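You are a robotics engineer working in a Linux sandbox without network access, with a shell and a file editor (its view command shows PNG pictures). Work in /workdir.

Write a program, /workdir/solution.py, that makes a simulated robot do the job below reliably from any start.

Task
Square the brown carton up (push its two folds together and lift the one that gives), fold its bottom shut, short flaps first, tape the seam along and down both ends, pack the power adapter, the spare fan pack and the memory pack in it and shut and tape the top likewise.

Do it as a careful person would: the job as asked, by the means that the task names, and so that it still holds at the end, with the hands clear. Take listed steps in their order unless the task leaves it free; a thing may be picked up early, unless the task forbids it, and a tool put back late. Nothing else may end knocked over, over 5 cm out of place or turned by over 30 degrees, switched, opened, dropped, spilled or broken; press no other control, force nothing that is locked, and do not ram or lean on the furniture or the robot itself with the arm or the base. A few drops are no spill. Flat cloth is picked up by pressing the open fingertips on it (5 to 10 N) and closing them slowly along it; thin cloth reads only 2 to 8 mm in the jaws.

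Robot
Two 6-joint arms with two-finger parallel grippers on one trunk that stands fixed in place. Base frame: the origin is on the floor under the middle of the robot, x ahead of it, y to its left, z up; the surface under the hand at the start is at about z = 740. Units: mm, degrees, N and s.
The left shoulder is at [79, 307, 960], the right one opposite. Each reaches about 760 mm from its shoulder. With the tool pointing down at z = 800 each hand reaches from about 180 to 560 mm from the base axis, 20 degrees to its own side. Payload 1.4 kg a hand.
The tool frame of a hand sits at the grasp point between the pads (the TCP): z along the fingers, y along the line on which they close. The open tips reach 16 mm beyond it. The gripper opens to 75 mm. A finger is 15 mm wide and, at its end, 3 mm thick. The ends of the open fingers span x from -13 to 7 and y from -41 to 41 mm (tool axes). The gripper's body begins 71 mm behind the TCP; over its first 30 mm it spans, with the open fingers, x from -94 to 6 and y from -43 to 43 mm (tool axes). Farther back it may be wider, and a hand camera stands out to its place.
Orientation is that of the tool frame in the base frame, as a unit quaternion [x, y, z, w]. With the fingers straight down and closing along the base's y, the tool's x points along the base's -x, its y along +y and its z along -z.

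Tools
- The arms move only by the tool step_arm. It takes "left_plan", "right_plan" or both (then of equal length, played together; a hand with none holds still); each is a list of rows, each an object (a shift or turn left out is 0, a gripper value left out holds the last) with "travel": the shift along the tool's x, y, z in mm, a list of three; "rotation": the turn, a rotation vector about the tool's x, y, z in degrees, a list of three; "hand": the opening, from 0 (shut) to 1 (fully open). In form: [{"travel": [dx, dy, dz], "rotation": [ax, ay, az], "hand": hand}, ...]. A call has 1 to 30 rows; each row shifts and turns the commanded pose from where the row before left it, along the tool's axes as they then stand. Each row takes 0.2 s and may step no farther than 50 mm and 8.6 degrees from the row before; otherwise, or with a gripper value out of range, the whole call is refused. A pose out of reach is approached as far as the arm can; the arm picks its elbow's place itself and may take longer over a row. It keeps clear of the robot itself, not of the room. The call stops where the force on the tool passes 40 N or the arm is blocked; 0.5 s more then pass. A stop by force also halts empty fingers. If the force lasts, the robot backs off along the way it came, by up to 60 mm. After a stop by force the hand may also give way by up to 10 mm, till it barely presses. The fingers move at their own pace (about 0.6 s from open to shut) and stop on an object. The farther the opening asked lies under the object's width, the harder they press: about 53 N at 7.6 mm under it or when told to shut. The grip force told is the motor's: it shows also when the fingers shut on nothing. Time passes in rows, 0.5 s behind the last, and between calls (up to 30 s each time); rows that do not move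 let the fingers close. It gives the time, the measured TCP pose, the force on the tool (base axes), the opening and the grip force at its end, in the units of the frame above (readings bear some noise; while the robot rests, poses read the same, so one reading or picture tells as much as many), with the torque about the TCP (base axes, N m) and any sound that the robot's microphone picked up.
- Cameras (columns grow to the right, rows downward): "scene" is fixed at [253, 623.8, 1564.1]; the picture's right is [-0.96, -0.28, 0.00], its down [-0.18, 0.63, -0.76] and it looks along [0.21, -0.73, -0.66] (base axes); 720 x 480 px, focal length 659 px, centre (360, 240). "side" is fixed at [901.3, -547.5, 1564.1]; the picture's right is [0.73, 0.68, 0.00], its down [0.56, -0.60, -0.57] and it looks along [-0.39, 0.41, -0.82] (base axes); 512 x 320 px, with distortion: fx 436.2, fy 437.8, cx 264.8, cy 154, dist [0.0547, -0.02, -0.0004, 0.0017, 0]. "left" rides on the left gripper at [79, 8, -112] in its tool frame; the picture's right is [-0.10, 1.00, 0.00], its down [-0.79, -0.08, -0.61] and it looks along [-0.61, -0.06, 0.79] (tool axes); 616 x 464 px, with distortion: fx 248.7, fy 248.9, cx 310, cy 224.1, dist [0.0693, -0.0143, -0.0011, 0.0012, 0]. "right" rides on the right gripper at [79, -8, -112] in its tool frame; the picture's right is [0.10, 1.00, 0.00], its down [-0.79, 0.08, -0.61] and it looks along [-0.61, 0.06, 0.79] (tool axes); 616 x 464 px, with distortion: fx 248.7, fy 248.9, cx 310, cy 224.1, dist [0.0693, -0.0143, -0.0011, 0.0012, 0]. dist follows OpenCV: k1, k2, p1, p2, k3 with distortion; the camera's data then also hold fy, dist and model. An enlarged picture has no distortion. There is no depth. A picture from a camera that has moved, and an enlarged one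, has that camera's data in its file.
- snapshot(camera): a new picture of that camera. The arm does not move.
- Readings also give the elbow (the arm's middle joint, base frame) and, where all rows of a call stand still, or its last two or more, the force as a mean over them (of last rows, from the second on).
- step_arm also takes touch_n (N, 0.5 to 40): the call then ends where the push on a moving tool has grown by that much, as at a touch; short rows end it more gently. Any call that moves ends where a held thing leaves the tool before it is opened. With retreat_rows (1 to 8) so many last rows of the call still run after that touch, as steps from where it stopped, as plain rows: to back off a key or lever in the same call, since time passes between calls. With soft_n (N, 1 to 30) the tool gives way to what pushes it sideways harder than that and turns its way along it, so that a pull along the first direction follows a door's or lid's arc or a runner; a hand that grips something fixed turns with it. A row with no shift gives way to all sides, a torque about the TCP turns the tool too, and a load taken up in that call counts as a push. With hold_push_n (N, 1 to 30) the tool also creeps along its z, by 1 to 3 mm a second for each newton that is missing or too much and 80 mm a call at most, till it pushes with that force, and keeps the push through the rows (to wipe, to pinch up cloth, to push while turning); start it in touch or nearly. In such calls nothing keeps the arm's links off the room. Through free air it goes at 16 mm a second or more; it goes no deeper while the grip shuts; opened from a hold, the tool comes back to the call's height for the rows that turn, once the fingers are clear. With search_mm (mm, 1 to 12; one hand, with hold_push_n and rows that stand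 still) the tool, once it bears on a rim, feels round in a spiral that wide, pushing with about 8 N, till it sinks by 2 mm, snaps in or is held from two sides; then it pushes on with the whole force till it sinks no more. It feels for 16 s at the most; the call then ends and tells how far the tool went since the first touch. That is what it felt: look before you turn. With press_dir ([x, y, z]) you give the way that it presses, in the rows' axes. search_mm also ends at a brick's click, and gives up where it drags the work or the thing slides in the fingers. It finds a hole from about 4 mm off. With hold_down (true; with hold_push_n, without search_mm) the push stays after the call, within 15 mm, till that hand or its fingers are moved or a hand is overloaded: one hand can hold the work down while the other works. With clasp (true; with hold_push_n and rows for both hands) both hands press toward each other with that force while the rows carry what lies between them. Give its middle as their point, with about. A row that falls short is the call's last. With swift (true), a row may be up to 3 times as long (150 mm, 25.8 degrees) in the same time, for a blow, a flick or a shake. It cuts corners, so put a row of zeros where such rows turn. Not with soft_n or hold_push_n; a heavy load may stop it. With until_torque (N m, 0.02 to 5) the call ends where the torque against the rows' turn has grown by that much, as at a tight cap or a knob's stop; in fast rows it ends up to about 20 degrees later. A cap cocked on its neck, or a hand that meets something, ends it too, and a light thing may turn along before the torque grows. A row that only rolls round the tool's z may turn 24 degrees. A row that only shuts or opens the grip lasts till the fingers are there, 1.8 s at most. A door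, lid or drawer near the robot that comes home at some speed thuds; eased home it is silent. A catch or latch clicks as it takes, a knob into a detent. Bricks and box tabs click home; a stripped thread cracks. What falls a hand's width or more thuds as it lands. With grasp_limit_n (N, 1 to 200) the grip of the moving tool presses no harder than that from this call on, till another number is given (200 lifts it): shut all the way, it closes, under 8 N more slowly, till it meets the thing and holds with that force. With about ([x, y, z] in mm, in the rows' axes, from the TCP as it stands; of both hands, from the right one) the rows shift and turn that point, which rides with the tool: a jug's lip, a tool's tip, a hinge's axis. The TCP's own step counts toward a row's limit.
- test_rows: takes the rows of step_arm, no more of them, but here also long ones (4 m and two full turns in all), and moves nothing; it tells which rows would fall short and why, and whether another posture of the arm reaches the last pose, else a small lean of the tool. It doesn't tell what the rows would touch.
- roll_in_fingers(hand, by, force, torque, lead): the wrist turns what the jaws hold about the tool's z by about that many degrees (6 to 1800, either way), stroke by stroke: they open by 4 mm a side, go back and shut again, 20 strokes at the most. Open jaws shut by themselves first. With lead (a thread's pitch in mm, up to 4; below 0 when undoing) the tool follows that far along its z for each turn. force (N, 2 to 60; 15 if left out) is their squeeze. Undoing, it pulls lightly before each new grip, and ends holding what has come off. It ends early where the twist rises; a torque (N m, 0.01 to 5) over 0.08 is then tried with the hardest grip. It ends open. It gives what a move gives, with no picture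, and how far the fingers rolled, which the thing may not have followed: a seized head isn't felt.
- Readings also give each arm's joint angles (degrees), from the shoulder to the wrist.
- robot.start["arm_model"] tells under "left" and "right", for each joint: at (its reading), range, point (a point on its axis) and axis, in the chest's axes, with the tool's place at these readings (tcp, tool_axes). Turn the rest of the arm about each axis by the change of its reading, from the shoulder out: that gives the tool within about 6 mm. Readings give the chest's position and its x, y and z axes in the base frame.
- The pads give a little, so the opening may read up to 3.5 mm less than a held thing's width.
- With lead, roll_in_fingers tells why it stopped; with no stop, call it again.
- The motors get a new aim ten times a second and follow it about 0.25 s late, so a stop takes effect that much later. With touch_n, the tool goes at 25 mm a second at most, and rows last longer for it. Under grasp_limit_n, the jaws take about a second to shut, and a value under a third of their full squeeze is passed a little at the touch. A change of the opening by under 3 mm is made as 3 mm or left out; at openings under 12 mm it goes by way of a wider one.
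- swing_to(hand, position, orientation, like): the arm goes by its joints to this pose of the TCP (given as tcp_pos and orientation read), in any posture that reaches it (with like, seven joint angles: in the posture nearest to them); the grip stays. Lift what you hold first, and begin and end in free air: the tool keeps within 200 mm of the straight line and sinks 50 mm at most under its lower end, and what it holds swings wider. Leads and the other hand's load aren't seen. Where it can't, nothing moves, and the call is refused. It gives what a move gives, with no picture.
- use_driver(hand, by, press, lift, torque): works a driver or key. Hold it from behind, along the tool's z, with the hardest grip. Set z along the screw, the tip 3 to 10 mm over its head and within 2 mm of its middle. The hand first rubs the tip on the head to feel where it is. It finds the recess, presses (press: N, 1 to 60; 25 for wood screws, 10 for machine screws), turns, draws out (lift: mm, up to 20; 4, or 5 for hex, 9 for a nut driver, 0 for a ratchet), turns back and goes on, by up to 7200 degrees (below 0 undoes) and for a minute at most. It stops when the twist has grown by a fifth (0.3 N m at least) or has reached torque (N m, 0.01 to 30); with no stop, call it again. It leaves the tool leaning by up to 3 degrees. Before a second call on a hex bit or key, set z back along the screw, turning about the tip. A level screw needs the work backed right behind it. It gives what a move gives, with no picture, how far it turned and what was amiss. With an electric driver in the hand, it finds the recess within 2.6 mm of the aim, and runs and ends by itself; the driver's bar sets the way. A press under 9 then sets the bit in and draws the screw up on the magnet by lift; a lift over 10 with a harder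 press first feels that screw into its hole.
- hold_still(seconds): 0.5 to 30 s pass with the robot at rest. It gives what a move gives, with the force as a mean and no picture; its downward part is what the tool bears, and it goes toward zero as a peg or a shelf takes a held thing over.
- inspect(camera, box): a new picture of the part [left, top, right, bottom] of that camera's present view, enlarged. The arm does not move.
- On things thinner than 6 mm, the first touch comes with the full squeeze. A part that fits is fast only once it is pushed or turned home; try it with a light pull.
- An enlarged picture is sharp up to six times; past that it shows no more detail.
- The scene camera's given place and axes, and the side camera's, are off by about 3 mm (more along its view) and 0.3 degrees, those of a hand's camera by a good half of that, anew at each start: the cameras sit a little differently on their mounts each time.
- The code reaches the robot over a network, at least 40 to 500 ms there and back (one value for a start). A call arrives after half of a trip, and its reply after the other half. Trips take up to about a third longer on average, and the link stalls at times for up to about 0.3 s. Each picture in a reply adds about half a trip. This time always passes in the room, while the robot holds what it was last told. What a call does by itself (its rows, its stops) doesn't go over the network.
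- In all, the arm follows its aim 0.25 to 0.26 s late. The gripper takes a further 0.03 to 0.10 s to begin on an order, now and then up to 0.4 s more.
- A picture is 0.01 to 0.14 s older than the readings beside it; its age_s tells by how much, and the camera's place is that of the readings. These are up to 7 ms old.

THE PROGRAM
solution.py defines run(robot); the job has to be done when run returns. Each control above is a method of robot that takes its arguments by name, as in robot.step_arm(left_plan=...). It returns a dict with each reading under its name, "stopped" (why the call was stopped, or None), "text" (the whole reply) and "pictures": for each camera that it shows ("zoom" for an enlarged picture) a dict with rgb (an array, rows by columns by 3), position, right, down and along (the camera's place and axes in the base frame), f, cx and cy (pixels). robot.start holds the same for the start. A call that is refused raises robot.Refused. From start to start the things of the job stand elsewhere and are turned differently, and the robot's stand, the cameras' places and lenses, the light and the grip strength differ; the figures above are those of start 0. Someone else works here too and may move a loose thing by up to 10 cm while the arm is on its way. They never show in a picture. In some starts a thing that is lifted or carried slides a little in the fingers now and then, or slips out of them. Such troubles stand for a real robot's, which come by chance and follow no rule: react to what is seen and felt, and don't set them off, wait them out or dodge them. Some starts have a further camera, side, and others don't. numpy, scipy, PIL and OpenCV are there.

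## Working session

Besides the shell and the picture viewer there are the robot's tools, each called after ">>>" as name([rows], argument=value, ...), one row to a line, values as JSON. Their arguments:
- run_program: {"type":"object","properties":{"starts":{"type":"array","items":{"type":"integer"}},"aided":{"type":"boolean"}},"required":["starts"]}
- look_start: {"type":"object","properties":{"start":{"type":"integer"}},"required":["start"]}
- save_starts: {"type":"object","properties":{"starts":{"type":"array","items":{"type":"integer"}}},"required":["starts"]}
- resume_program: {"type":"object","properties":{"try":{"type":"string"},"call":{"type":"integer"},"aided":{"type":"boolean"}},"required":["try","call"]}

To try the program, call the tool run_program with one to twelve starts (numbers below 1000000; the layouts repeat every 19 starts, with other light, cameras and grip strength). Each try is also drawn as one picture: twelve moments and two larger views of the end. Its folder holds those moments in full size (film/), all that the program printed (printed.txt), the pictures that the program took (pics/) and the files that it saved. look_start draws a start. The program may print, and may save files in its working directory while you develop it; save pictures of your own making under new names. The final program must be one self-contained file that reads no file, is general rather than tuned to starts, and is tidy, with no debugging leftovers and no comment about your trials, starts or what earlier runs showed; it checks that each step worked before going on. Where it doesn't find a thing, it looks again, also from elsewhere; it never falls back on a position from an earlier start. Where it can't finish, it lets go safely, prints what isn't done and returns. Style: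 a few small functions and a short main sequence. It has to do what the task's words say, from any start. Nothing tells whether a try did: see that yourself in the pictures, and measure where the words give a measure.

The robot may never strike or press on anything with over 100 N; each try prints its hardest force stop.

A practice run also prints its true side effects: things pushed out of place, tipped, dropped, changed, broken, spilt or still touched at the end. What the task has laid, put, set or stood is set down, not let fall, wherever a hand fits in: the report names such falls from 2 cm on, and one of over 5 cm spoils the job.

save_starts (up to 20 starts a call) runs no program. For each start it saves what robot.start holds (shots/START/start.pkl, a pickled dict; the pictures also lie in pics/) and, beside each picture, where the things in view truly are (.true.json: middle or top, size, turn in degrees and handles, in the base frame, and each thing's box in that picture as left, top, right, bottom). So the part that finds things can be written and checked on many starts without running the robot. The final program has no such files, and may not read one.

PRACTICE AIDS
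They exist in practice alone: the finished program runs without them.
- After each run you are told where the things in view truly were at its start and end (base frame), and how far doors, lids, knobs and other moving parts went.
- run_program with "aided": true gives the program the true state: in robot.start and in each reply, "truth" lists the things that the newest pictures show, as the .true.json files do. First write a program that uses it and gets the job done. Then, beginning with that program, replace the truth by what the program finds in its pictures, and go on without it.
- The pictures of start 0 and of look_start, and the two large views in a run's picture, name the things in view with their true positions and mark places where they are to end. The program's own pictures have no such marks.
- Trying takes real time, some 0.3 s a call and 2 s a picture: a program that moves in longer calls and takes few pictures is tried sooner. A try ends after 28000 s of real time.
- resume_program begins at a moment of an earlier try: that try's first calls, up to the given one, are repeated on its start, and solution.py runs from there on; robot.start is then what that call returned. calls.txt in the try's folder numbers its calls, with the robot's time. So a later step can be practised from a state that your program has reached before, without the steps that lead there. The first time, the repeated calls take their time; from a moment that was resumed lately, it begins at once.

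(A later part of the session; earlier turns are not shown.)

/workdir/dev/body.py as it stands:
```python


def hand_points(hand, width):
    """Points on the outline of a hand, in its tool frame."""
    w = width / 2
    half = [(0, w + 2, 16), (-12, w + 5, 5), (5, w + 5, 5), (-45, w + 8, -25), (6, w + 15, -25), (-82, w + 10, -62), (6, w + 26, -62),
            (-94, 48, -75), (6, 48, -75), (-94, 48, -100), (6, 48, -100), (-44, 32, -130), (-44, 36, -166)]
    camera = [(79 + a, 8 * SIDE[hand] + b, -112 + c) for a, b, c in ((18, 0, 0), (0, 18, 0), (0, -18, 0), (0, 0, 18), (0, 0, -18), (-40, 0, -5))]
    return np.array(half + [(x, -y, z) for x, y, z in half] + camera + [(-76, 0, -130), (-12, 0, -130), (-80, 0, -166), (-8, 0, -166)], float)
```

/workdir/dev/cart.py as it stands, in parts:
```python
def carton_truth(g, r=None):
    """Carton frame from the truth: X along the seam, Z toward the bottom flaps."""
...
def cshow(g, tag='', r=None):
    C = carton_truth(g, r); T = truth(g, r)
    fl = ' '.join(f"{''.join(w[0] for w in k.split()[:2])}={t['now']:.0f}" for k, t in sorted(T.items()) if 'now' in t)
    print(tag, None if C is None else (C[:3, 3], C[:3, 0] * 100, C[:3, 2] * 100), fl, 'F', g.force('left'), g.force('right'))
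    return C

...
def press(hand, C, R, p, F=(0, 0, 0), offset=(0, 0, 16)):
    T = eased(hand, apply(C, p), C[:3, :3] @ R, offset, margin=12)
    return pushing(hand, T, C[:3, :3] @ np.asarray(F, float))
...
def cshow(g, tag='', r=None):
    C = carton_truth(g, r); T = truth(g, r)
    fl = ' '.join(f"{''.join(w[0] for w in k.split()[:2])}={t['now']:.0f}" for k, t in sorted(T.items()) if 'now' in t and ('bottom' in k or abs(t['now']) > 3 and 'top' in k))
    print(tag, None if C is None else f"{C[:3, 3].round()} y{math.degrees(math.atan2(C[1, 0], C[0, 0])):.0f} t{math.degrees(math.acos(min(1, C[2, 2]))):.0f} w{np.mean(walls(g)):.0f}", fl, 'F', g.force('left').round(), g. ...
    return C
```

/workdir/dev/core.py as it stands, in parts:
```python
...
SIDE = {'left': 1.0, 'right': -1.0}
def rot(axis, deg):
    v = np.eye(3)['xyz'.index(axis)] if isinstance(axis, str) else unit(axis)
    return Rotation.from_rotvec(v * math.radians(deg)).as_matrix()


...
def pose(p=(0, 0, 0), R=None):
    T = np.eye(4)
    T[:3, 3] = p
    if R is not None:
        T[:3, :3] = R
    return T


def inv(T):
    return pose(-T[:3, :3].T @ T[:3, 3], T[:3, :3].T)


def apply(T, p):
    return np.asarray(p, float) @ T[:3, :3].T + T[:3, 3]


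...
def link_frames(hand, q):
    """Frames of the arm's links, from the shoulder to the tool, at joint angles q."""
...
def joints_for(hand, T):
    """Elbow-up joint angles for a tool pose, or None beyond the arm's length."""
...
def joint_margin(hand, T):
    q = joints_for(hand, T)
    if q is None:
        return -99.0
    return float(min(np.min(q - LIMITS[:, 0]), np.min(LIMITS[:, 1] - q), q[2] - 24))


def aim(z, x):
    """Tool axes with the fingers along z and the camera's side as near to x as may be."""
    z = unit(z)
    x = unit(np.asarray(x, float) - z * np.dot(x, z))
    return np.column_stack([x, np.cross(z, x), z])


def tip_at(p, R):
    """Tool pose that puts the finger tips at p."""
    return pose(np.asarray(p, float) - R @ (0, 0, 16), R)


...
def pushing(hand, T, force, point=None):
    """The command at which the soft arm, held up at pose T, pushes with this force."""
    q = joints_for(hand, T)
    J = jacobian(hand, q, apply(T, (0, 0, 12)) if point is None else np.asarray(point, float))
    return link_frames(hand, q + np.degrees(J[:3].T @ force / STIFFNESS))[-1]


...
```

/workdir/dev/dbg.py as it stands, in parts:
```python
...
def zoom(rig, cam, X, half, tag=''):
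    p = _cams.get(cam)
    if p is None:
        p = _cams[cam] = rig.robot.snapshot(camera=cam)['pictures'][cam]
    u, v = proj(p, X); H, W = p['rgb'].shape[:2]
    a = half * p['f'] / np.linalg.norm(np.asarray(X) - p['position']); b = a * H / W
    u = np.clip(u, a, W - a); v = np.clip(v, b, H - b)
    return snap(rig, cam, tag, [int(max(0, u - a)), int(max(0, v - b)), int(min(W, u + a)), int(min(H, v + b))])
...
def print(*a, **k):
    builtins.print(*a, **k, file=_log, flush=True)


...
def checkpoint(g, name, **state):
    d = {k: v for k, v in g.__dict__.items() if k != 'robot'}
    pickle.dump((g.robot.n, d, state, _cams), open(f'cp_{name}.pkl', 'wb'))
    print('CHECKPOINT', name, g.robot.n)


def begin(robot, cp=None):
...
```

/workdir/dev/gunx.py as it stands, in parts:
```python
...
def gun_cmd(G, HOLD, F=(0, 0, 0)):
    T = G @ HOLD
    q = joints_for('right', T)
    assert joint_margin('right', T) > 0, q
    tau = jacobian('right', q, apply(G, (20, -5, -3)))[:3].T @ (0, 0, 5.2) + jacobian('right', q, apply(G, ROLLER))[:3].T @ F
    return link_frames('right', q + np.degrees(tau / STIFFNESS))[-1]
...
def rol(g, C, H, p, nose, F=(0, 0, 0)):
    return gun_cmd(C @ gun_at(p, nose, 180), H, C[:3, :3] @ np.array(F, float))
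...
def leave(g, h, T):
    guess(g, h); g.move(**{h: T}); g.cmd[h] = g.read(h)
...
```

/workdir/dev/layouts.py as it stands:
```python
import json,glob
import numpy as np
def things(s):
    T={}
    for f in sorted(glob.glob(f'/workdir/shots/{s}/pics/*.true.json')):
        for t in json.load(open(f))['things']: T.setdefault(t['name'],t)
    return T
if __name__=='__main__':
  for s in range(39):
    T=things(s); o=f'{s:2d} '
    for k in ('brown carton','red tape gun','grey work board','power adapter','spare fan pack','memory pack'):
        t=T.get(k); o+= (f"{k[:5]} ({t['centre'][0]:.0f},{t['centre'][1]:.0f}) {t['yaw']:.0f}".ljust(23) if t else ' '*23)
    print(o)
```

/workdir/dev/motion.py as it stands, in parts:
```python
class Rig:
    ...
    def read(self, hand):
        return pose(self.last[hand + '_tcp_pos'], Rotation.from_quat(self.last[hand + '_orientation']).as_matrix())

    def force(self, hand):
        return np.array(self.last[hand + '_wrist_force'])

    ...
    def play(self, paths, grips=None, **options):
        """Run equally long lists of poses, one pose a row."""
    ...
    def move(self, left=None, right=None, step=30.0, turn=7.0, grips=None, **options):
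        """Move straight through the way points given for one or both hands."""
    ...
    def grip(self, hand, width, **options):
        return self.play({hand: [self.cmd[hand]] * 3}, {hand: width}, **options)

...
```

```bash
cd /workdir/dev; for f in e5 e10 e17 e20 e21 e22 e26 e29 e30 e31; do echo "#### $f"; cat $f.py; done; cat geom.py cam.py an.py
```

```text
#### e5

def run(robot):
    g, _ = begin(robot)
    c = np.array(truth(g)['brown carton']['centre'])
    RL = aim((0.2, -0.65, -1), (-1, 0, 0))
    L = lambda dy, z: tip_at((c[0] - 5, c[1] + 112 + dy, z), RL)
    RR = aim((0.15, 0.0, -1), (-1, 0, 0))
    Rr = lambda dy, z: tip_at((c[0] - 5, c[1] - 265 + dy, z), RR)
    g.move(L(15, 830), Rr(-10, 830), grips={'left': 0, 'right': 0})
    g.move(L(15, 745), Rr(-10, 742), step=15); brief(g)
    g.move(L(-3, 748), Rr(-10, 750), step=15); brief(g)
    A = g.read('left')
    g.move(pushing('left', A, (0, -2, -10)), Rr(20, 750), step=8); brief(g, 'touch')
    B = g.read('right')
    for F, dz in ((8, 0), (12, 8), (16, 12), (20, 16), (24, 20)):
        g.move(pushing('left', A, (0, -F * 0.7, -10)), pushing('right', pose((0, 0, dz)) @ B, (0, F, 0)), step=10); brief(g, (F, dz))
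        if max(walls(g)) > 4 or abs(g.read('right')[1, 3] - B[1, 3]) > 25: break
    arc = lambda a, r=150: pose((0, 150 - r * math.cos(math.radians(a)), r * math.sin(math.radians(a)) - 5)) @ B
    for a, F in ((12, 15), (20, 10), (30, 6), (45, 3), (60, 2), (75, 2), (90, 2), (105, 2)):
        g.move(pushing('left', A, (0, -F * 0.7, -6)), pushing('right', arc(a), (0, F, 0)), step=10); brief(g, a)
    g.move(right=pushing('right', arc(110), (0, 2, -4)), step=10); brief(g, 110)
    checkpoint(g, 'up', A=A, B=B, c=c)
    g.move(left=[pose((0, 0, 5)) @ A, pose((-40, 120, 70)) @ A, pose((-100, 220, 150)) @ A], step=20); brief(g, 'left off')
    for top in (125, 140, 155):
        for a in range(110, top + 1, 15):
            g.move(right=pushing('right', arc(a), (0, 1, -4)), step=10); brief(g, a)
        g.move(right=[arc(a, 150) for a in range(top, 99, -15)] + [arc(80, 190)], step=10); brief(g, 'released')
        g.last = robot.hold_still(seconds=5); g.robot.n += 1; brief(g)
        checkpoint(g, f'set{top}', c=c)
        a = walls(g)[0]
        if a > 85: break
        g.move(right=[arc(a - 15, 190), arc(a - 15, 150), pushing('right', arc(a), (0, 1, -4)), pushing('right', arc(95), (0, 1, -4))], step=10); brief(g, 'again')
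    tshow(g, zoom(g, 'side', c + (0, -75, 50), 320))
#### e10
def run(robot):
    g, s = begin(robot, ('013', 'set155'))
    C0 = cshow(g)
    Z = np.array([0, 0, 1.0]); X = np.array([1.0, 0, 0])
    def stand(p, yaw, lift=0): return pose((p[0], p[1], 748 + 121 + lift), rot('z', yaw))
    C1 = stand((385, -150), 125)
    H = max((tip_at((0, -76.7, 88), aim(-Z - 1.3 * X, f * (X - Z))) for f in (1, -1)), key=lambda H: min(joint_margin('left', C @ H) for C in (C0, C1)))
    hinge = pose((0, -76.7, 45.5)); B = C0 @ hinge @ pose(R=rot('x', 27)) @ inv(hinge)
    print([joints_for('left', C @ H) for C in (B, between(B, C1, .5), C1)])
    Cg = C0; C0 = B
    g.move(left=[pose((0, 0, 30)) @ C0 @ H @ pose((0, 0, -70)), pose((0, 0, -25)) @ C0 @ H @ pose((0, 0, -60))], right=[pose((-30, -130, 40)) @ g.cmd['right']] * 2, grips={'left': 60}); cshow(g)
    g.move(left=pose((0, 0, -15)) @ C0 @ H, step=12); cshow(g); show(g)
    g.move(left=C0 @ H, step=4, grips={'left': 0}, grasp_limit_n=40); cshow(g); show(g)
    zoom(g, 'side', C0[:3, 3], 300)
    g.grip('left', 0); up = pose((0, 0, 930 - C0[2, 3])) @ C0; g.move(left=up @ H, step=10); cshow(g); show(g)
    g.last = g.robot.hold_still(seconds=2); show(g)
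    zoom(g, 'side', C0[:3, 3], 300)
    for t in (0.33, 0.66, 1):
        g.move(left=between(up, pose((0, 0, 50)) @ C1, t) @ H, step=12, turn=4); cshow(g, t); show(g)
    zoom(g, 'side', C0[:3, 3], 300)
    g.move(left=C1 @ H, step=6); cshow(g); show(g)
    g.grip('left', 40); cshow(g)
    g.move(left=C1 @ H @ pose((0, 0, -70)), step=15); cshow(g)
    checkpoint(g, 'P1')
    zoom(g, 'side', C0[:3, 3], 300)
#### e17
def run(robot):
    try: go(robot)
    except SystemExit: print('ABORT')
def go(robot):
    g, s = begin(robot, ('024', 'P1'))
    C = cshow(g)
    g.move(left=[pose((0, 0, 30)) @ g.cmd['left'], pose((-60, 130, 30)) @ g.cmd['left']])
    for e in (1, -1):
        R = aim((0.47 * e, -0.05, -1), (0, 1, 0))
        W = lambda a: wedge('right', C, R, (e, 0), a, 15)
        g.move(right=[press('right', C, R, (-130, 60, 150)), press('right', C, R, (e * 130, 15, 150)), press('right', C, R, (e * 130, 15, 105))][e < 0:], grips={'right': 0}); watch(g, C)
        for a in (0, 15, 30, 45, 60, 75, 90):
            g.move(right=[W(max(0, a - 7.5)), W(a)], step=8); watch(g, C, a)
            if a == 30: zoom(g, 'side', C[:3, 3] + (0, 0, 50), 300)
        g.move(right=[W(70), press('right', C, R, (e * 100, 15, 100)), press('right', C, R, (e * 110, 15, 140))], step=15); C = watch(g, C, 'off')
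    checkpoint(g, 'short')
    zoom(g, 'side', C[:3, 3] + (0, 0, 50), 300)
#### e20
def run(robot):
    try: go(robot)
    except SystemExit: print('ABORT')
def tip(g, h='right'):
    N = carton_truth(g)
    return apply(inv(N) @ g.read(h), (0, 0, 16)).round().tolist() if N is not None else None
def go(robot):
    g, s = begin(robot, ('032', 'short'))
    C = cshow(g)
    RR = aim((0, 0.0, -1), (0, 1, 0))
    P = lambda x, z, F=(0, 0, 0): press('right', C, RR, (x, 22, z), F)
    g.move(right=[P(0, 150), P(125, 140), P(125, 105)], grips={'right': 75}); watch(g, C)
    g.move(right=[P(120, 90), P(102, 72, (0, 0, -2)), P(98, 58, (0, 0, -3)), P(96, 45, (0, 0, -4))], step=8); watch(g, C)
    g.move(right=P(96, 5, (0, 0, -4)), step=8); watch(g, C)
    for w in (45, 10):
        g.move(right=[P(116 - w / 2, 3, (0, 0, -4))] * 4, step=4, grips={'right': w}, grasp_limit_n=30); watch(g, C, g.width('right'))
    g.move(right=[P(96, 10)] * 3, step=8, grips={'right': 75}); watch(g, C, g.width('right'))
    g.move(right=[P(96, 50), P(100, 145)], step=12); C = watch(g, C)
    RH = aim((0, -0.3, -1), (0, 1, 0))
    H = lambda a: wedge('right', C, RH, (-1, 0), a, -22, slope=0, s=18)
    g.move(right=[press('right', C, RH, (-95, -22, 140)), press('right', C, RH, (-95, -22, 110))], grips={'right': 0})
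    g.move(right=[H(40), H(60), H(80), H(95)], step=8); C = watch(g, C)
    checkpoint(g, 'creased')
    for e in (1, -1):
        R = aim((-0.8, 0.45 * e, -0.38), (0, 0, -1))
        F = lambda a: wedge('left', C, R, (0, e), a, 55, slope=60, s=20, lean=16, T0=420)
        g.move(left=[press('left', C, R, (150, 60 * e, 150)), press('left', C, R, (55, 97 * e, 150)), press('left', C, R, (55, 97 * e, 125))], grips={'left': 0})
        for a in (0, 15, 30, 45, 60, 75, 90):
            g.move(left=[F(max(0, a - 7.5)), F(a)], step=8); watch(g, C, (a, tip(g, 'left')))
        zoom(g, 'side', C[:3, 3] + (0, 0, 50), 300)
        if e > 0:
            g.move(right=[press('right', C, RH, (-60, -22, 150)), press('right', C, RH, (-160, 60, 150))]); watch(g, C, 'right off')
        for k in range(2 * (e > 0)):
            g.move(left=[F(60), press('left', C, R, (55, 50 * e, 115))], step=10); watch(g, C, 'released')
            g.move(left=[F(50), F(70), F(92)], step=10); watch(g, C, 'again')
            if k: g.last = g.robot.hold_still(seconds=20); cshow(g)
        g.move(left=[F(60), press('left', C, R, (55, 50 * e, 115)), press('left', C, R, (100, 40 * e, 150))], step=10); C = watch(g, C, 'released')
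        checkpoint(g, f'long{e}')
    zoom(g, 'side', C[:3, 3] + (0, 0, 50), 300)
#### e21
def run(robot):
    try: go(robot)
    except SystemExit: print('ABORT')
def gtruth(g, r=None):
    t = truth(g, r).get('red tape gun'); return t and (t['centre'], t['yaw'], t['tilt'])
def go(robot):
    g, s = begin(robot, ('037', 'long-1'))
    C = cshow(g)
    G = pose((402, -512, 777), rot('z', 6)); G2 = pose((385, -490, 777), rot('z', 42))
    H1 = gun_hold(25, -50, -1); H = gun_hold(18)
    up = lambda z: pose((0, 0, z))
    g.move(right=[up(150) @ G @ H1, up(60) @ G @ H1], grips={'right': 55})
    g.move(right=up(2) @ G @ H1, step=12)
    g.play({'right': [g.cmd['right']] * 4}, {'right': 0}, grasp_limit_n=200); print(g.width('right'))
    g.move(right=[gun_cmd(up(15) @ G, H1), gun_cmd(up(15) @ G2, H1), gun_cmd(up(2) @ G2, H1), G2 @ H1], step=8, turn=4)
    g.grip('right', 55)
    g.move(right=up(70) @ G2 @ H1)
    g.move(right=[up(70) @ G2 @ gun_hold(0, -50, -1) @ pose(R=rot('z', 0))])
    T = g.cmd['right']; q = joints_for('right', T); q2 = joints_for('right', up(70) @ G2 @ H); print(q, q2)
    g.play({'right': [link_frames('right', q + (q2 - q) * t)[-1] for t in np.linspace(0, 1, 28)[1:]]})
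    t = gtruth(g, zoom(g, 'side', G2[:3, 3], 250)); print(t)
    G2 = pose(t[0], rot('z', t[1]))
    g.move(right=[up(50) @ G2 @ H, up(2) @ G2 @ H], step=12); show(g)
    g.play({'right': [g.cmd['right']] * 4}, {'right': 0}); print(g.width('right'))
    print(gtruth(g, zoom(g, 'side', G2[:3, 3], 250)), (g.read('right') @ inv(H))[:3, 3])
    g.move(right=gun_cmd(up(120) @ G2, H), step=12)
    A = C @ gun_at((-175, 0, 40), 96, 180)
    g.move(right=gun_cmd(A, H), step=15, turn=4); gshow(g, H)
    RL = aim((-1, 0, -0.8), (0, 0, -1))
    g.move(left=[press('left', C, RL, (150, 0, 150)), press('left', C, RL, (62, 0, 125))], grips={'left': 64})
    g.move(left=[press('left', C, RL, (62, 0, 80), (0, 0, -10)), press('left', C, RL, (62, 0, 47), (0, 0, -17))], step=8); C = cshow(g)
    gshow(g, H)
    checkpoint(g, 'ready', H=H)
    zoom(g, 'side', C[:3, 3] + (0, 0, 80), 350)
#### e22
def run(robot):
    try: go(robot)
    except SystemExit: print('ABORT')
def gtruth(g, r=None):
    t = truth(g, r).get('red tape gun'); return t and (t['centre'], t['yaw'], t['tilt'])
def go(robot):
    g, s = begin(robot, ('037', 'long-1'))
    C = cshow(g)
    G = pose((402, -512, 777), rot('z', 6)); G2 = pose((385, -490, 777), rot('z', 42))
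    H1 = gun_hold(25, -50, -1); H = gun_hold(18)
    up = lambda z: pose((0, 0, z))
    g.move(right=[up(150) @ G @ H1, up(60) @ G @ H1], grips={'right': 55})
    g.move(right=up(2) @ G @ H1, step=12)
    g.play({'right': [g.cmd['right']] * 4}, {'right': 0}, grasp_limit_n=200); print(g.width('right'))
    g.move(right=[gun_cmd(up(15) @ G, H1), gun_cmd(up(15) @ G2, H1), gun_cmd(up(2) @ G2, H1), G2 @ H1], step=8, turn=4)
    g.grip('right', 55)
    g.move(right=up(70) @ G2 @ H1)
    g.move(right=[up(70) @ G2 @ gun_hold(0, -50, -1) @ pose(R=rot('z', 0))])
    T = g.cmd['right']; q = joints_for('right', T); q2 = joints_for('right', up(70) @ G2 @ H); print(q, q2)
    g.play({'right': [link_frames('right', q + (q2 - q) * t)[-1] for t in np.linspace(0, 1, 28)[1:]]})
    G2 = pose((388, -490, 777), rot('z', 42))
    g.move(right=[up(50) @ G2 @ H, up(2) @ G2 @ H], step=12); show(g)
    g.play({'right': [g.cmd['right']] * 4}, {'right': 0}); print(g.width('right'))
    g.move(right=gun_cmd(up(120) @ G2, H), step=12)
    A = C @ gun_at((-175, 0, 40), 96, 180)
    g.move(right=gun_cmd(A, H), step=15, turn=4); gshow(g, H)
    checkpoint(g, 'gun', H=H)
    RL = aim((-1, 0, -0.22), (0, 0, -1)); O = (6, 0, 16)
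    g.move(left=[press('left', C, RL, (60, 0, 150), offset=O), press('left', C, RL, (25, -4, 105), offset=O)], grips={'left': 24})
    print(joints_for('left', g.cmd['left'])); zoom(g, 'side', C[:3, 3] + (0, 0, 80), 250)
    g.move(left=[press('left', C, RL, (25, -2, 70), (0, 0, -8), O), press('left', C, RL, (25, 0, 47.5), (0, 0, -17), O)], step=6); C = cshow(g)
    gshow(g, H)
    checkpoint(g, 'ready', H=H)
    zoom(g, 'side', C[:3, 3] + (0, 0, 80), 350)
#### e26
def run(robot):
    try: go(robot)
    except SystemExit: print('ABORT')
def go(robot):
    g, s = begin(robot, ('042', 'held')); H = s['H']
    C = cshow(g)
    RL = aim((-1, 0, -1.2), (0, 0, -1)); O = (0, 0, 16)
    g.move(left=press('left', C, RL, (70, -4, 52), (0, 0, -5), O), right=rol(g, C, H, (-150, 0, 5), 96), step=10)
    d = g.read('left')[:3, :3].T @ (0, 0, -1)
    g.play({'left': [g.cmd['left']] * 15}, hold_push_n=16, press_dir=d.tolist(), hold_down=True); C = cshow(g); show(g)
    checkpoint(g, 'held', H=H, C=C)
    for p, nose, F in (((-130, 0, 5), 96, (0, 0, 0)), ((-125, 0, 5), 96, (4, 0, 0)), ((-125, 0, 5), 96, (7, 0, 0)), ((-125, 0, 25), 96, (7, 0, 0)), ((-125, 0, 45), 96, (5, 0, 0)), ((-125, 0, 65), 90, (0, 0, 0)), ((-100, 0, 68), 80, (0, 0, 0)), ((-100, 0, 59), 75, (0, 0, -8)), ((-50, 0, 59), 65, (0, 0, -8))):
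        g.move(right=rol(g, C, H, p, nose, F), step=5, turn=3); tshow(g, C, H, p)
        if p[2] in (45, 68) or p[0] == -50: zoom(g, 'scene', apply(C, (-100, 0, 40)), 130); zoom(g, 'side', apply(C, (-100, 0, 40)), 130)
    checkpoint(g, 'mid', H=H, C=C)
#### e29
def run(robot):
    try: go(robot)
    except SystemExit: print('ABORT')
def go(robot):
    g, s = begin(robot, ('044', 'held')); H = s['H']; C = s['C']; fixcmd(g, H)
    for p, nose, F in (((-140, 5, -20), 96, (0, 0, 0)), ((-123, 5, -20), 96, (2, 0, 0)), ((-123, 5, -20), 96, (4, 0, 0)), ((-123, 5, -5), 96, (4, 0, 0)), ((-123, 5, 10), 96, (4, 0, 0)), ((-123, 5, 10), 96, (6, 0, 0)), ((-123, 5, 25), 96, (6, 0, 0)), ((-123, 5, 40), 96, (4, 0, 0)), ((-125, 5, 50), 96, (0, 0, 0))):
        g.move(right=rol(g, C, H, p, nose, F), step=5, turn=3); tshow(g, C, H, (p, F[0]))
        if p[2] in (-5, 25, 50): zoom(g, 'scene', apply(C, (-110, 0, 20)), 100)
    checkpoint(g, 'end', H=H, C=C)
#### e30
def run(robot):
    try: go(robot)
    except SystemExit: print('ABORT')
def go(robot):
    g, s = begin(robot, ('048', 'end')); H = s['H']; C = s['C']
    def way(*pts):
        for p, nose, F in pts:
            g.move(right=rol(g, C, H, p, nose, F), step=5, turn=3); tshow(g, C, H, (p, F))
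    way(((-122, 4, 66), 88, (0, 0, 0)), ((-104, 4, 66), 80, (0, 0, 0)), ((-102, 4, 58), 76, (0, 0, -5)), ((-60, 3, 58), 66, (1, 0, -8)))
    RE = aim((-0.5, 0.7, -0.5), (0, 0, -1))
    T = g.cmd['left']; show(g)
    g.move(left=[pose((0, 0, 10)) @ T]); show(g)
    g.move(left=[C @ pose((40, -10, 70)) @ inv(C) @ g.read('left')]); show(g)
    g.cmd['left'] = g.read('left')
    g.move(left=press('left', C, RE, (50, -130, 100)), grips={'left': 0}); show(g)
    way(((100, 1, 58), 50, (1.5, 0, -8)))
    g.move(left=[press('left', C, RE, (10, -58, 70)), press('left', C, RE, (10, -56, 47), (0, 0, -4))], step=10); hold(g, 'left', 12); show(g)
    checkpoint(g, 'corner', H=H, C=C)
    way(((115, 1, 58), 46, (1, 0, -4)), ((133, 1, 52), 42, (0, 0, -1)), ((130, 1, 35), 40, (-1, 0, -1)), ((125, 1, 30), 40, (-4, 0, -1)), ((125, 1, 15), 40, (-4, 0, -1)), ((125, 1, 0), 40, (-4, 0, -1)), ((125, 1, -15), 40, (-4, 0, -1)))
    checkpoint(g, 'low', H=H, C=C)
    zoom(g, 'side', apply(C, (110, 0, 20)), 200)
    way(((125, 1, -15), 50, (-3, 0, -1)), ((128, 1, -15), 60, (-3, 0, -1)), ((132, 1, -15), 70, (-3, 0, -1)), ((150, 1, -15), 70, (0, 0, 0)), ((175, 1, 0), 70, (0, 0, 0)))
    zoom(g, 'side', apply(C, (110, 0, 20)), 200); zoom(g, 'scene', apply(C, (110, 0, 20)), 200)
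    checkpoint(g, 'cut', H=H, C=C)
#### e31
def run(robot):
    try: go(robot)
    except SystemExit: print('ABORT')
def go(robot):
    g, s = begin(robot, ('049', 'corner')); H = s['H']; C = s['C']
    def way(*pts):
        for p, nose, F in pts:
            g.move(right=rol(g, C, H, p, nose, F), step=4, turn=3); tshow(g, C, H, (p, F))
    way(((136, -5, 44), 40, (0, 0, 0)), ((133, -5, 28), 24, (0, 0, 0)))
    way(*[((122, -5, z), 24, (-4, 0, 0)) for z in (28, 18, 8, -2, -12, -22)])
    print(truth(g).get('red tape gun'))
    way(*[((123, -3, -22), n, (-3, 0, 0)) for n in (36, 48, 60)], ((160, -3, -20), 58, (0, 0, 0)))
    endwall(g, C, H)
"""Offline point clouds of the arms, for clearance checks."""
exec(open('/workdir/dev/core.py').read())
from scipy.spatial import cKDTree
def _box(lo, hi, n=12):
    g = np.stack(np.meshgrid(*[np.linspace(a, b, max(2, int((b - a) / n) + 1)) for a, b in zip(lo, hi)]), -1).reshape(-1, 3)
    return g[((g == lo) | (g == hi)).any(1)]
def _rod(a, b, r, n=12):
    a, b = np.array(a, float), np.array(b, float); R = aim(b - a, (0.3, 0.5, 0.81))
    return np.array([a + t * (b - a) + r * (R[:, 0] * math.cos(u) + R[:, 1] * math.sin(u)) for t in np.linspace(0, 1, max(2, int(np.linalg.norm(b - a) / n))) for u in np.linspace(0, 6.28, max(4, int(6.28 * r / n)), endpoint=False)])
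_c = {}
def hand_cloud(hand, width):
    k = hand, round(width / 5)
    if k not in _c:
        w = width / 2; f = []
        for t in np.linspace(0, 1, 9):
            for x in np.linspace(-4 - 78 * t, 4 + 2 * t, 2 + int(7 * t)):
                f += [(x, s * (w + y), 16 - 78 * t) for s in (1, -1) for y in (0, 3 + 23 * t)]
        _c[k] = np.vstack([f, _box((-94, -48, -101), (6, 48, -71)), _rod((-44, 0, -100), (-44, 0, -170), 33), _box((64, 8 * SIDE[hand] - 15, -127), (94, 8 * SIDE[hand] + 15, -97)), _rod((-10, 0, -130), (70, 8 * SIDE[hand], -115), 6)])
    return _c[k]
def arm_cloud(hand, T, width):
    pts = [apply(T, hand_cloud(hand, width))]
    q = joints_for(hand, T)
    if q is not None:
        f = link_frames(hand, q); o = [F[:3, 3] for F in f]
        pts += [_rod(o[3], o[2], 38, 20), _rod(o[2], apply(f[1], (-60, 0, 0)), 30, 20), _rod(o[3] - 35 * f[3][:3, 0], o[3] + 35 * f[3][:3, 0], 33, 20), _rod(o[2] - 40 * f[2][:3, 1], o[2] + 40 * f[2][:3, 1], 33, 20)]
    return np.vstack(pts)
def gap(A, B): return cKDTree(A).query(B)[0].min()
GUN = np.vstack([_rod((36, 9, -24), (36, 9, 28), 54, 10), _rod((36, 9, -24), (36, 9, 28), 28, 14), _rod((141.5, -50.5, -28), (141.5, -50.5, 25), 12, 8), _box((-153, -28.5, -17), (-28, -6.5, 17), 10),
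                 _rod((130, -25, -25), (130, -25, 25), 2), _box((-30, -45, -29), (100, 10, -27), 10), _rod((90, -30, -28), (141, -50, -28), 12)])


class View:
    """A picture with its camera's place and lens."""

    def __init__(self, picture, place=None):
        self.rgb = picture['rgb']
        R = np.column_stack([picture['right'], picture['down'], picture['along']]).astype(float)
        self.place = place if place is not None else pose(picture['position'], Rotation.from_matrix(R).as_matrix())
        self.f = np.array([picture['f'], picture.get('fy', picture['f'])], float)
        self.centre = np.array([picture['cx'], picture['cy']], float)
        self.dist = np.array(picture.get('dist', np.zeros(5)), float)

    def project(self, points):
        p = apply(inv(self.place), points)
        depth = np.maximum(p[..., 2], 1e-3)
        x, y = p[..., 0] / depth, p[..., 1] / depth
        k1, k2, p1, p2, k3 = self.dist
        r2 = np.minimum(x * x + y * y, 3.0)
        k = 1 + r2 * (k1 + r2 * (k2 + r2 * k3))
        u = x * k + 2 * p1 * x * y + p2 * (r2 + 2 * x * x)
        v = y * k + 2 * p2 * x * y + p1 * (r2 + 2 * y * y)
        return np.stack([u, v], -1) * self.f + self.centre - 0.5

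    def rays(self, pixels):
        p = (np.asarray(pixels, float).reshape(-1, 1, 2) + 0.5 - self.centre) / self.f
        xy = cv2.undistortPoints(p, np.eye(3), self.dist).reshape(-1, 2)
        return np.column_stack([xy, np.ones(len(xy))]) @ self.place[:3, :3].T

    def on_level(self, pixels, z):
        d = self.rays(pixels)
        return self.place[:3, 3] + d * ((z - self.place[2, 3]) / d[:, 2])[:, None]
exec(open('/workdir/dev/core.py').read()); exec(open('/workdir/dev/cam.py').read())
import pickle,glob,json
from PIL import Image
np.set_printoptions(precision=1, suppress=True, linewidth=200)
def load(f):
    f=glob.glob(f)[0] if '*' in f else f
    return pickle.load(open(f,'rb'))
def rect(v,T,xr,yr,s=3,grid=20):
    xs=np.arange(xr[0],xr[1],1/s);ys=np.arange(yr[1],yr[0],-1/s)
    X,Y=np.meshgrid(xs,ys);uv=v.project(apply(T,np.stack([X,Y,0*X],-1))).astype(np.float32)
    im=cv2.remap(v.rgb,uv[...,0],uv[...,1],cv2.INTER_CUBIC)
    if grid:
        for x in range(int(np.ceil(xr[0]/grid))*grid,xr[1],grid):
            for y in range(int(np.ceil(yr[0]/grid))*grid,yr[1],grid): cv2.circle(im,(int((x-xr[0])*s),int((yr[1]-y)*s)),1,(0,255,255),-1)
            cv2.putText(im,str(x),(int((x-xr[0])*s)-10,10),0,0.35,(0,0,255))
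        for y in range(int(np.ceil(yr[0]/grid))*grid,yr[1],grid): cv2.putText(im,str(y),(0,int((yr[1]-y)*s)+3),0,0.35,(0,0,255))
    return im
def save(im,f='/workdir/v/a.png'): Image.fromarray(im).save(f)
```

```bash
cd /workdir; python3 dev/layouts.py; cat shots/15/pics/000_scene.true.json 2>/dev/null | head -c 5000 || ls shots/15 shots/15/pics
```

```text
 0 brown (474,-205) -90   red t (501,-589) 6     grey  (504,-280) -90   power (619,-30) -39    spare (492,3) -49      memor (507,146) -27    
 1 brown (430,-105) -90                          grey  (460,-180) -90   power (510,75) 26      spare (349,150) 178    memor (450,245) 96     
 2 brown (330,-55) -90                           grey  (360,-130) -90   power (452,132) -87    spare (217,118) -120   memor (444,279) 72     
 3 brown (475,-74) -90                           grey  (506,-149) -90   power (617,122) -73    spare (390,85) 96      memor (596,264) 158    
 4 brown (430,-105) -90                          grey  (460,-180) -90   power (544,69) -1      spare (401,140) 161    memor (487,242) -82    
 5 brown (468,-107) -90                          grey  (499,-182) -90   power (589,81) -87     spare (471,53) -75     memor (544,207) 148    
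 6 brown (380,-255) -90                          grey  (410,-330) -90   power (502,-68) -87    spare (301,-81) 83     memor (468,81) -47     
 7 brown (391,-60) -105                          grey  (402,-121) -90   power (506,168) -148   spare (297,154) 53     memor (388,223) -179   
 8                                               grey  (410,-330) -90   power (502,-68) -87    spare (357,-94) 87     memor (350,10) 171     
 9 brown (526,-183) -90                          grey  (556,-258) -90   power (690,-16) -9     spare (429,-16) -115   memor (677,125) -95    
10 brown (430,-205) -90                          grey  (460,-280) -90   power (500,-30) -175   spare (318,-42) -43    memor (596,96) -84     
11 brown (426,-93) -99                           grey  (460,-180) -90   power (552,82) -87     spare (316,104) 111    memor (534,178) -30    
12 brown (420,-173) -90                          grey  (449,-248) -90   power (542,14) -87     spare (433,142) 56     memor (590,101) -62    
13 brown (468,-108) -90                          grey  (497,-183) -90   power (545,80) 82      spare (398,91) -164    memor (461,189) 108    
14 brown (480,-155) -90                          grey  (510,-230) -90   power (550,10) 119     spare (359,22) 127     memor (514,159) -58    
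15 brown (375,-129) -90                          grey  (405,-204) -90   power (526,106) -71    spare (302,67) -155    memor (420,240) -104   
16 brown (529,-128) -95                          grey  (554,-230) -89   power (643,33) -86     spare (667,137) 150    memor (549,171) -50    
17 brown (380,-155) -90                          grey  (410,-230) -90   power (521,80) 72      spare (333,8) -106     memor (347,149) 93     
18 brown (430,-105) -90                          grey  (460,-180) -90   power (605,129) -88    spare (354,84) -59     memor (545,238) -17    
19 brown (474,-205) -90   red t (501,-589) 6     grey  (504,-280) -90   power (619,-30) -39    spare (492,3) -49      memor (507,146) -27    
20 brown (430,-105) -90   red t (456,-488) 6     grey  (460,-180) -90   power (510,75) 26      spare (349,150) 178    memor (450,245) 96     
21 brown (330,-55) -90                           grey  (360,-130) -90   power (452,132) -87    spare (217,118) -120   memor (444,279) 72     
22 brown (475,-74) -90                           grey  (506,-149) -90   power (617,122) -73    spare (390,85) 96      memor (596,264) 158    
23 brown (430,-105) -90   red t (456,-488) 6     grey  (460,-180) -90   power (544,69) -1      spare (401,140) 161    memor (487,242) -82    
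24 brown (468,-107) -90                          grey  (499,-182) -90   power (589,81) -87     spare (471,53) -75     memor (544,207) 148    
25                                               grey  (410,-330) -90   power (502,-68) -87    spare (301,-81) 83     memor (468,81) -47     
26 brown (391,-60) -105                          grey  (402,-121) -90   power (506,168) -148   spare (297,154) 53     memor (388,223) -179   
27 brown (380,-255) -90                          grey  (410,-330) -90   power (502,-68) -87    spare (357,-94) 87     memor (350,10) 171     
28 brown (526,-183) -90                          grey  (556,-258) -90   power (690,-16) -9     spare (429,-16) -115   memor (677,125) -95    
29 brown (430,-205) -90                          grey  (460,-280) -90   power (500,-30) -175   spare (318,-42) -43    memor (596,96) -84     
30 brown (426,-93) -99    red t (456,-488) 6     grey  (460,-180) -90   power (552,82) -87     spare (316,104) 111    memor (534,178) -30    
31 brown (420,-173) -90                          grey  (449,-248) -90   power (542,14) -87     spare (433,142) 56     memor (590,101) -62    
32 brown (468,-108) -90                          grey  (497,-183) -90   power (545,80) 82      spare (398,91) -164    memor (461,189) 108    
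33 brown (480,-155) -90                          grey  (510,-230) -90   power (550,10) 119     spare (359,22) 127     memor (514,159) -58    
34 brown (375,-129) -90                          grey  (405,-204) -90   power (526,106) -71    spare (302,67) -155    memor (420,240) -104   
35 brown (529,-128) -95   red t (554,-539) 7     grey  (554,-230) -89   power (643,33) -86     spare (667,137) 150    memor (549,171) -50    
36 brown (380,-155) -90                          grey  (410,-230) -90   power (521,80) 72      spare (333,8) -106     memor (347,149) 93     
37 brown (430,-105) -90                          grey  (460,-180) -90   power (605,129) -88    spare (354,84) -59     memor (545,238) -17    
38 brown (474,-205) -90                          grey  (504,-280) -90   power (619,-30) -39    spare (492,3) -49      memor (507,146) -27    
{"time_s": 0.0, "things": [{"name": "brown carton", "centre": [375.0, -129.0, 750.0], "size": [220.0, 91.0, 4.0], "yaw": -90.0, "tilt": 0, "foot_top_z": [748.0, 751.0]}, {"name": "power adapter", "centre": [526.0, 106.0, 763.0], "size": [46.0, 108.0, 30.0], "yaw": -71.0, "tilt": 0, "foot_top_z": [748.0, 778.0], "box": [339, 150, 360, 165]}, {"name": "brown carton inside", "top": [335.0, -129.0, 826.0], "size": [208.0, 138.0], "yaw": -90.0}, {"name": "spare fan pack", "centre": [302.0, 67.0, 761.0], "size": [56.0, 85.0, 26.0], "yaw": -155.0, "tilt": 0, "foot_top_z": [748.0, 774.0], "box": [181, 188, 242, 236]}, {"name": "memory pack", "centre": [420.0, 240.0, 757.0], "size": [44.0, 92.0, 20.0], "yaw": -104.0, "tilt": 14, "foot_top_z": [740.0, 775.0], "box": [227, 136, 274, 159]}, {"name": "brown carton back wall", "centre": [375.0, -279.0, 759.0], "moves": "turns", "axis": [-1.0, 0.0, 0.0], "pivot": [376.0, -389.0, 757.0], "now": 178.0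, "shut_open": [90.0, 0.0], "box": [269, 283, 400, 432]}, {"name": "grey work board", "centre": [405.0, -204.0, 744.0], "size": [880.0, 360.0, 8.0], "yaw": -90.0, "tilt": 0, "foot_top_z": [740.0, 748.0], "box": [149, 153, 604, 480]}, {"name": "brown carton back bottom flap", "centre": [292.0, -279.0, 759.0], "handles": [[262.0, -315.0, 759.0]], "moves": "turns", "axis": [0.0, -1.0, 0.0], "pivot": [330.0, -279.0, 759.0], "now": 0.0, "shut_open": [90.0, 0.0], "box": [216, 303, 325, 454]}, {"name": "brown carton right wall", "centre": [375.0, -314.0, 752.0], "moves": "turns", "axis": [-1.0, 0.0, 0.0], "pivot": [375.0, -239.0, 751.0], "now": 2.0, "shut_open": [90.0, 0.0], "box": [329, 406, 397, 433]}, {"name": "brown carton back top flap", "centre": [459.0, -278.0, 759.0], "handles": [[489.0, -278.0, 759.0]], "moves": "turns", "axis": [0.0, 1.0, 0.0], "pivot": [421.0, -278.0, 759.0], "now": 0.0, "shut_open": [90.0, 0.0], "box": [332, 270, 454, 402]}, {"name": "brown carton right bottom flap", "centre": [296.0, -314.0, 752.0], "handles": [[266.0, -290.0, 752.0]], "moves": "turns", "axis": [0.0, 1.0, -0.03], "pivot": [334.0, -314.0, 752.0], "now": -0.0, "shut_open": [90.0, 0.0], "box": [265, 430, 326, 454]}, {"name": "brown carton left wall", "centre": [375.0, -94.0, 756.0], "moves": "turns", "axis": [-1.0, 0.0, 0.0], "pivot": [375.0, -169.0, 757.0], "now": 2.0, "shut_open": [90.0, 0.0], "box": [243, 227, 328, 301]}, {"name": "brown carton front bottom flap", "centre": [291.0, -129.0, 750.0], "handles": [[261.0, -93.0, 750.0]], "moves": "turns", "axis": [0.0, 1.0, 0.0], "pivot": [329.0, -129.0, 750.0], "now": 0.0, "shut_open": [90.0, 0.0], "box": [194, 256, 269, 359]}, {"name": "brown carton right top flap", "centre": [455.0, -313.0, 752.0], "handles": [[485.0, -313.0, 752.0]],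 "moves": "turns", "axis": [0.0, -1.0, 0.03], "pivot": [417.0, -314.0, 752.0], "now": -0.0, "shut_open": [90.0, 0.0], "box": [400, 383, 451, 404]}, {"name": "brown carton front top flap", "centre": [459.0, -128.0, 750.0], "handles": [[488.0, -128.0, 750.0]], "moves": "turns", "axis": [0.0, -1.0, 0.0], "pivot": [420.0, -129.0, 750.0], "now": 0.0, "shut_open": [90.0, 0.0], "box": [332, 217, 377, 285]}, {"name": "brown carton left bottom flap", "centre": [295.0, -94.0, 756.0], "handles": [[265.0, -118.0, 757.0]], "moves": "turns", "axis": [0.0, -1.0, 0.03], "pivot": [333.0, -94.0, 756.0], "now": 0.0, "shut_open": [90.0, 0.0], "box": [196, 241, 271, 317]}]}
```

View /workdir/start0/pics/000_scene.png

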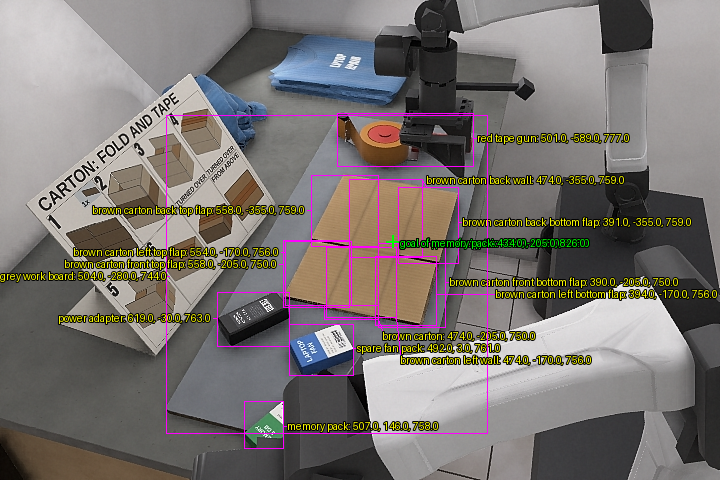

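```bash
cd /workdir; ls runs | tail -8; ls runs/053*; ls runs/053*/film; ls v
```

```text
046_start15
047_start15
048_start15
049_start15
050_start15
051_start15
052_start15
053_start15
calls.txt
film
film.png
log.txt
pics
printed.txt
s01__left.pkl
s01__left.png
solution.py
00_361s.png
01_361s.png
02_382s.png
03_382s.png
04_382s.png
05_382s.png
06_404s.png
07_404s.png
08_404s.png
09_404s.png
10_404s.png
11_404s.png
a.png
b.png
```

```bash
cd /workdir/dev; cat > t.py <<'E'
exec(open('geom.py').read()); exec(open('plan.py').read())
np.set_printoptions(precision=0, suppress=True, linewidth=200)
for cx,cy,yaw in ((400,-150,128),(400,-150,115),(400,-100,120),(480,-100,128),(480,-150,120),(400,-220,120)):
    print(cx,cy,yaw)
    for z in (860,915,800):
        C=pose((cx,cy,z),rot('z',yaw)); out=''
        for lean in (35,45):
            best=max(((joint_margin('right',C@tip_at((-113.5,0,0),rot('x',a)@aim((math.sin(math.radians(lean)),0,-math.cos(math.radians(lean))),(0,1,0)))),a) for a in range(-60,61,10)))
            out+=f' R lean{lean} {best[0]:.0f}@{best[1]} m0 {joint_margin("right",C@tip_at((-113.5,0,0),aim((math.sin(math.radians(lean)),0,-math.cos(math.radians(lean))),(0,1,0)))):.0f}'
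        out+=' L '+str([round(joint_margin('left',C@tip_at((113.5,0,0),rot('x',a)@aim((-1,0,0),(0,0,-1))))) for a in (-90,-45,0,45,90)])
        print('  ',z,out, joints_for('left',C@tip_at((113.5,0,0),aim((-1,0,0),(0,0,-1)))))
E
python3 t.py
```

```text
400 -150 128
   860  R lean35 30@-50 m0 -99 R lean45 9@-60 m0 -99 L [-25, -19, -16, -19, -25] [  54.   42.  152. -104.   92.   -0.]
   915  R lean35 24@-50 m0 -99 R lean45 -1@-60 m0 -99 L [-12, -4, 0, -4, -13] [ 54.  24. 154. -88.  92.  -0.]
   800  R lean35 36@-40 m0 -99 R lean45 18@-60 m0 -99 L [-32, -30, -28, -30, -33] [  54.   60.  146. -116.   92.   -0.]
400 -150 115
   860  R lean35 37@-40 m0 -2 R lean45 28@-40 m0 -16 L [-26, -19, -13, -13, -17] [  40.   42.  149. -101.   65.    0.]
   915  R lean35 36@-40 m0 -16 R lean45 25@-50 m0 -99 L [-14, -4, 2, 0, -6] [ 40.  25. 151. -86.  65.   0.]
   800  R lean35 43@-30 m0 8 R lean45 31@-40 m0 -5 L [-34, -30, -25, -23, -25] [  40.   60.  143. -113.   65.    0.]
400 -100 120
   860  R lean35 38@-40 m0 -7 R lean45 31@-40 m0 -99 L [-38, -30, -23, -23, -28] [  37.   43.  159. -111.   67.    0.]
   915  R lean35 38@-40 m0 -99 R lean45 25@-50 m0 -99 L [-24, -11, -4, -7, -15] [ 37.  21. 161. -92.  67.   0.]
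   800  R lean35 43@-30 m0 5 R lean45 31@-30 m0 -11 L [-45, -41, -36, -34, -36] [  37.   63.  151. -124.   67.    0.]
480 -100 128
   860  R lean35 30@-50 m0 -99 R lean45 14@-60 m0 -99 L [-23, -16, -11, -12, -17] [ 35.  42. 147. -99.  73.   0.]
   915  R lean35 25@-50 m0 -99 R lean45 2@-60 m0 -99 L [-11, -2, 3, 1, -6] [ 35.  26. 149. -85.  73.   0.]
   800  R lean35 30@-50 m0 -99 R lean45 19@-60 m0 -99 L [-30, -26, -23, -22, -24] [  35.   59.  141. -111.   73.    0.]
480 -150 120
   860  R lean35 31@-50 m0 -99 R lean45 19@-60 m0 -99 L [-14, -8, -3, -2, -6] [ 35.  44. 137. -91.  65.   0.]
   915  R lean35 31@-50 m0 -99 R lean45 13@-60 m0 -99 L [-3, 4, 9, 8, 3] [ 35.  30. 138. -79.  65.   0.]
   800  R lean35 37@-40 m0 -99 R lean45 23@-50 m0 -99 L [-21, -17, -13, -11, -13] [  35.   59.  132. -101.   65.    0.]
400 -220 120
   860  R lean35 29@-50 m0 -99 R lean45 4@-50 m0 -99 L [-12, -7, -4, -6, -10] [ 54.  44. 139. -92.  84.   0.]
   915  R lean35 22@-60 m0 -99 R lean45 -6@-50 m0 -99 L [-2, 5, 8, 6, -1] [ 54.  30. 140. -80.  84.   0.]
   800  R lean35 33@-40 m0 -9 R lean45 13@-50 m0 -99 L [-20, -16, -14, -15, -17] [  54.   59.  133. -102.   84.    0.]
```

```bash
cd /workdir/dev; cat > t.py <<'E'
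exec(open('geom.py').read()); exec(open('plan.py').read())
np.set_printoptions(precision=0, suppress=True, linewidth=200)
for cx,cy,yaw in ((400,-150,128),(400,-150,115),(400,-100,120),(480,-100,128),(480,-150,120),(400,-220,120)):
    C=pose((cx,cy,748),rot('z',yaw)); out=''
    path=[(55,91),(55,175),(130,175),(130,140),(78,154),(0,133),(-55,77)]
    for hand,e in (('right',-1),('left',1)):
      for lean in (38,48,58):
        best=max((min(joint_margin(hand,C@tip_at((113.5*e,y,z),rot('x',a)@aim((-e*math.sin(math.radians(lean)),0,-math.cos(math.radians(lean))),(0,s,0)))) for y,z in path),a,s) for a in range(-70,71,10) for s in (1,-1))
        out+=f' {hand[0]}{lean} {best[0]:.0f}@{best[1]},{best[2]}'
    print(cx,cy,yaw,out)
E
python3 t.py
cat > e33.py <<'E'
def run(robot):
    try: go(robot)
    except SystemExit: print('ABORT')
def rolled(g, C, tag):
    N = carton_truth(g)
    if N is None: print(tag, 'unseen'); return
    D = inv(C) @ N
    print(tag, 'c', D[:3, 3].round(), 'rx', round(math.degrees(math.atan2(D[2, 1], D[1, 1]))), 'X', (D[:3, 0] * 57).round(), 'tips', [apply(inv(N) @ g.read(h), (0, 0, 16)).round().tolist() for h in SIDE], 'F', [(C[:3, :3].T @ g.force(h)).round().tolist() for h in SIDE])
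def go(robot):
    g, s = begin(robot, ('049', 'cut')); H = s['H']; C = s['C']
    up = lambda z: pose((0, 0, z))
    leave(g, 'left', press('left', C, aim((-0.5, 0.7, -0.5), (0, 0, -1)), (50, -130, 110)))
    g.move(right=[rol(g, C, H, (170, 0, 110), 60), rol(g, C, H, (-175, 0, 110), 90)])
    G2 = pose((388, -490, 777), rot('z', 42))
    g.move(right=gun_cmd(up(120) @ G2, H), step=15, turn=5)
    g.move(right=[gun_cmd(up(4) @ G2, H), G2 @ H], step=10); g.grip('right', 55); g.move(right=up(100) @ G2 @ H)
    C = cshow(g)
    RR = rot('x', -45) @ aim((math.sin(math.radians(38)), 0, -math.cos(math.radians(38))), (0, 1, 0))
    RL = aim((-1, 0, -1), (0, 1, 0))
    R = lambda x, y, z, F=0, up=0: pushing('right', C @ tip_at((-x, y, z - 121), RR), C[:3, :3] @ (F, 0, up))
    L = lambda x, y, z, F=0, up=0: pushing('left', C @ tip_at((x, y, z - 121), RL), C[:3, :3] @ (-F, 0, up))
    T = g.cmd['right']; q = joints_for('right', T); q2 = joints_for('right', R(190, 55, 220)); print(q, q2)
    g.play({'right': [link_frames('right', q + (q2 - q) * t)[-1] for t in np.linspace(0, 1, 28)[1:]]}, {'right': 0})
    g.move(left=[L(170, 0, 240), L(150, 55, 95)], right=[R(170, 55, 180), R(150, 55, 95)]); rolled(g, C, 'near')
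    checkpoint(g, 'near', C=C)
    both = lambda *a, **k: g.move(L(*a), R(*a), **k)
    both(114, 55, 95, step=6); rolled(g, C, 'touch')
    both(114, 55, 95, 8, step=6); rolled(g, C, 'clasp')
    zoom(g, 'side', C[:3, 3], 300)
    for y, z in ((55, 110), (50, 125), (40, 140), (30, 155), (20, 170), (20, 185)):
        both(114, y, z, 8, 0.5, step=6); rolled(g, C, z)
    zoom(g, 'side', C[:3, 3], 300)
    checkpoint(g, 'air', C=C)
E
./mk.sh core.py motion.py dbg.py body.py cart.py gunx.py plan.py e33.py; python3 dry.py 049 cut
```

```text
400 -150 128  r38 6@-50,-1 r48 -7@-40,-1 r58 -24@-50,-1 l38 39@40,-1 l48 37@30,-1 l58 31@-20,1
400 -150 115  r38 17@-50,1 r48 8@-50,-1 r58 -4@-50,-1 l38 42@-40,1 l48 37@-10,1 l58 30@0,1
400 -100 120  r38 24@-50,1 r48 5@-50,1 r58 -2@-50,-1 l38 35@-30,1 l48 29@0,1 l58 21@0,1
480 -100 128  r38 10@-60,1 r48 -7@-60,-1 r58 -99@70,1 l38 40@-40,1 l48 40@-30,1 l58 34@-10,1
480 -150 120  r38 13@-60,1 r48 -1@-50,-1 r58 -99@70,1 l38 49@-40,1 l48 47@-30,1 l58 41@-20,1
400 -220 120  r38 2@-40,-1 r48 -10@-40,-1 r58 -22@-40,-1 l38 35@40,-1 l48 45@40,-1 l58 44@30,-1
REACH right [ 463.3 -405.  1089.8] [ -34.4   34.1   51.7  114.8   31.1 -177.1]
  File "/workdir/solution.py", line 483, in go
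    g.move(right=gun_cmd(up(120) @ G2, H), step=15, turn=5)
    ~~~~~~^^^^^^^^^^^^^^^^^^^^^^^^^^^^^^^^^^^^^^^^^^^^^^^^^
  File "/workdir/solution.py", line 190, in move
    return self.play(paths, grips, **options)
           ~~~~~~~~~^^^^^^^^^^^^^^^^^^^^^^^^^
  File "/workdir/solution.py", line 157, in play
    raise RuntimeError('reach')
RuntimeError: reach
```

```bash
cd /workdir/dev; sed -i 's/rol(g, C, H, (-175, 0, 110), 90)\])/rol(g, C, H, (-130, 0, 110), 70), rol(g, C, H, (-190, 0, 60), 80), rol(g, C, H, (-175, 0, 40), 96)])/' e33.py; sed -i 's/(0, 1, 0))\n    RL/X/; s/-math.cos(math.radians(38))), (0, 1, 0))/-math.cos(math.radians(38))), (0, -1, 0))/' e33.py; ./mk.sh core.py motion.py dbg.py body.py cart.py gunx.py plan.py e33.py; python3 dry.py 049 cut
```

```text
[-52.8  28.9  96.8  55.8  72.1  85. ] [-28.5  48.4  62.9  99.8  40.7  83. ]
REACH right [ 472.7 -347.9  976.9] [-28.5  48.4  62.9  99.8  40.7  83. ]
  File "/workdir/solution.py", line 470, in run
    try: go(robot)
         ~~^^^^^^^
  File "/workdir/solution.py", line 491, in go
    g.play({'right': [link_frames('right', q + (q2 - q) * t)[-1] for t in np.linspace(0, 1, 28)[1:]]}, {'right': 0})
    ~~~~~~^^^^^^^^^^^^^^^^^^^^^^^^^^^^^^^^^^^^^^^^^^^^^^^^^^^^^^^^^^^^^^^^^^^^^^^^^^^^^^^^^^^^^^^^^^^^^^^^^^^^^^^^^^
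  File "/workdir/solution.py", line 157, in play
    raise RuntimeError('reach')
RuntimeError: reach
```

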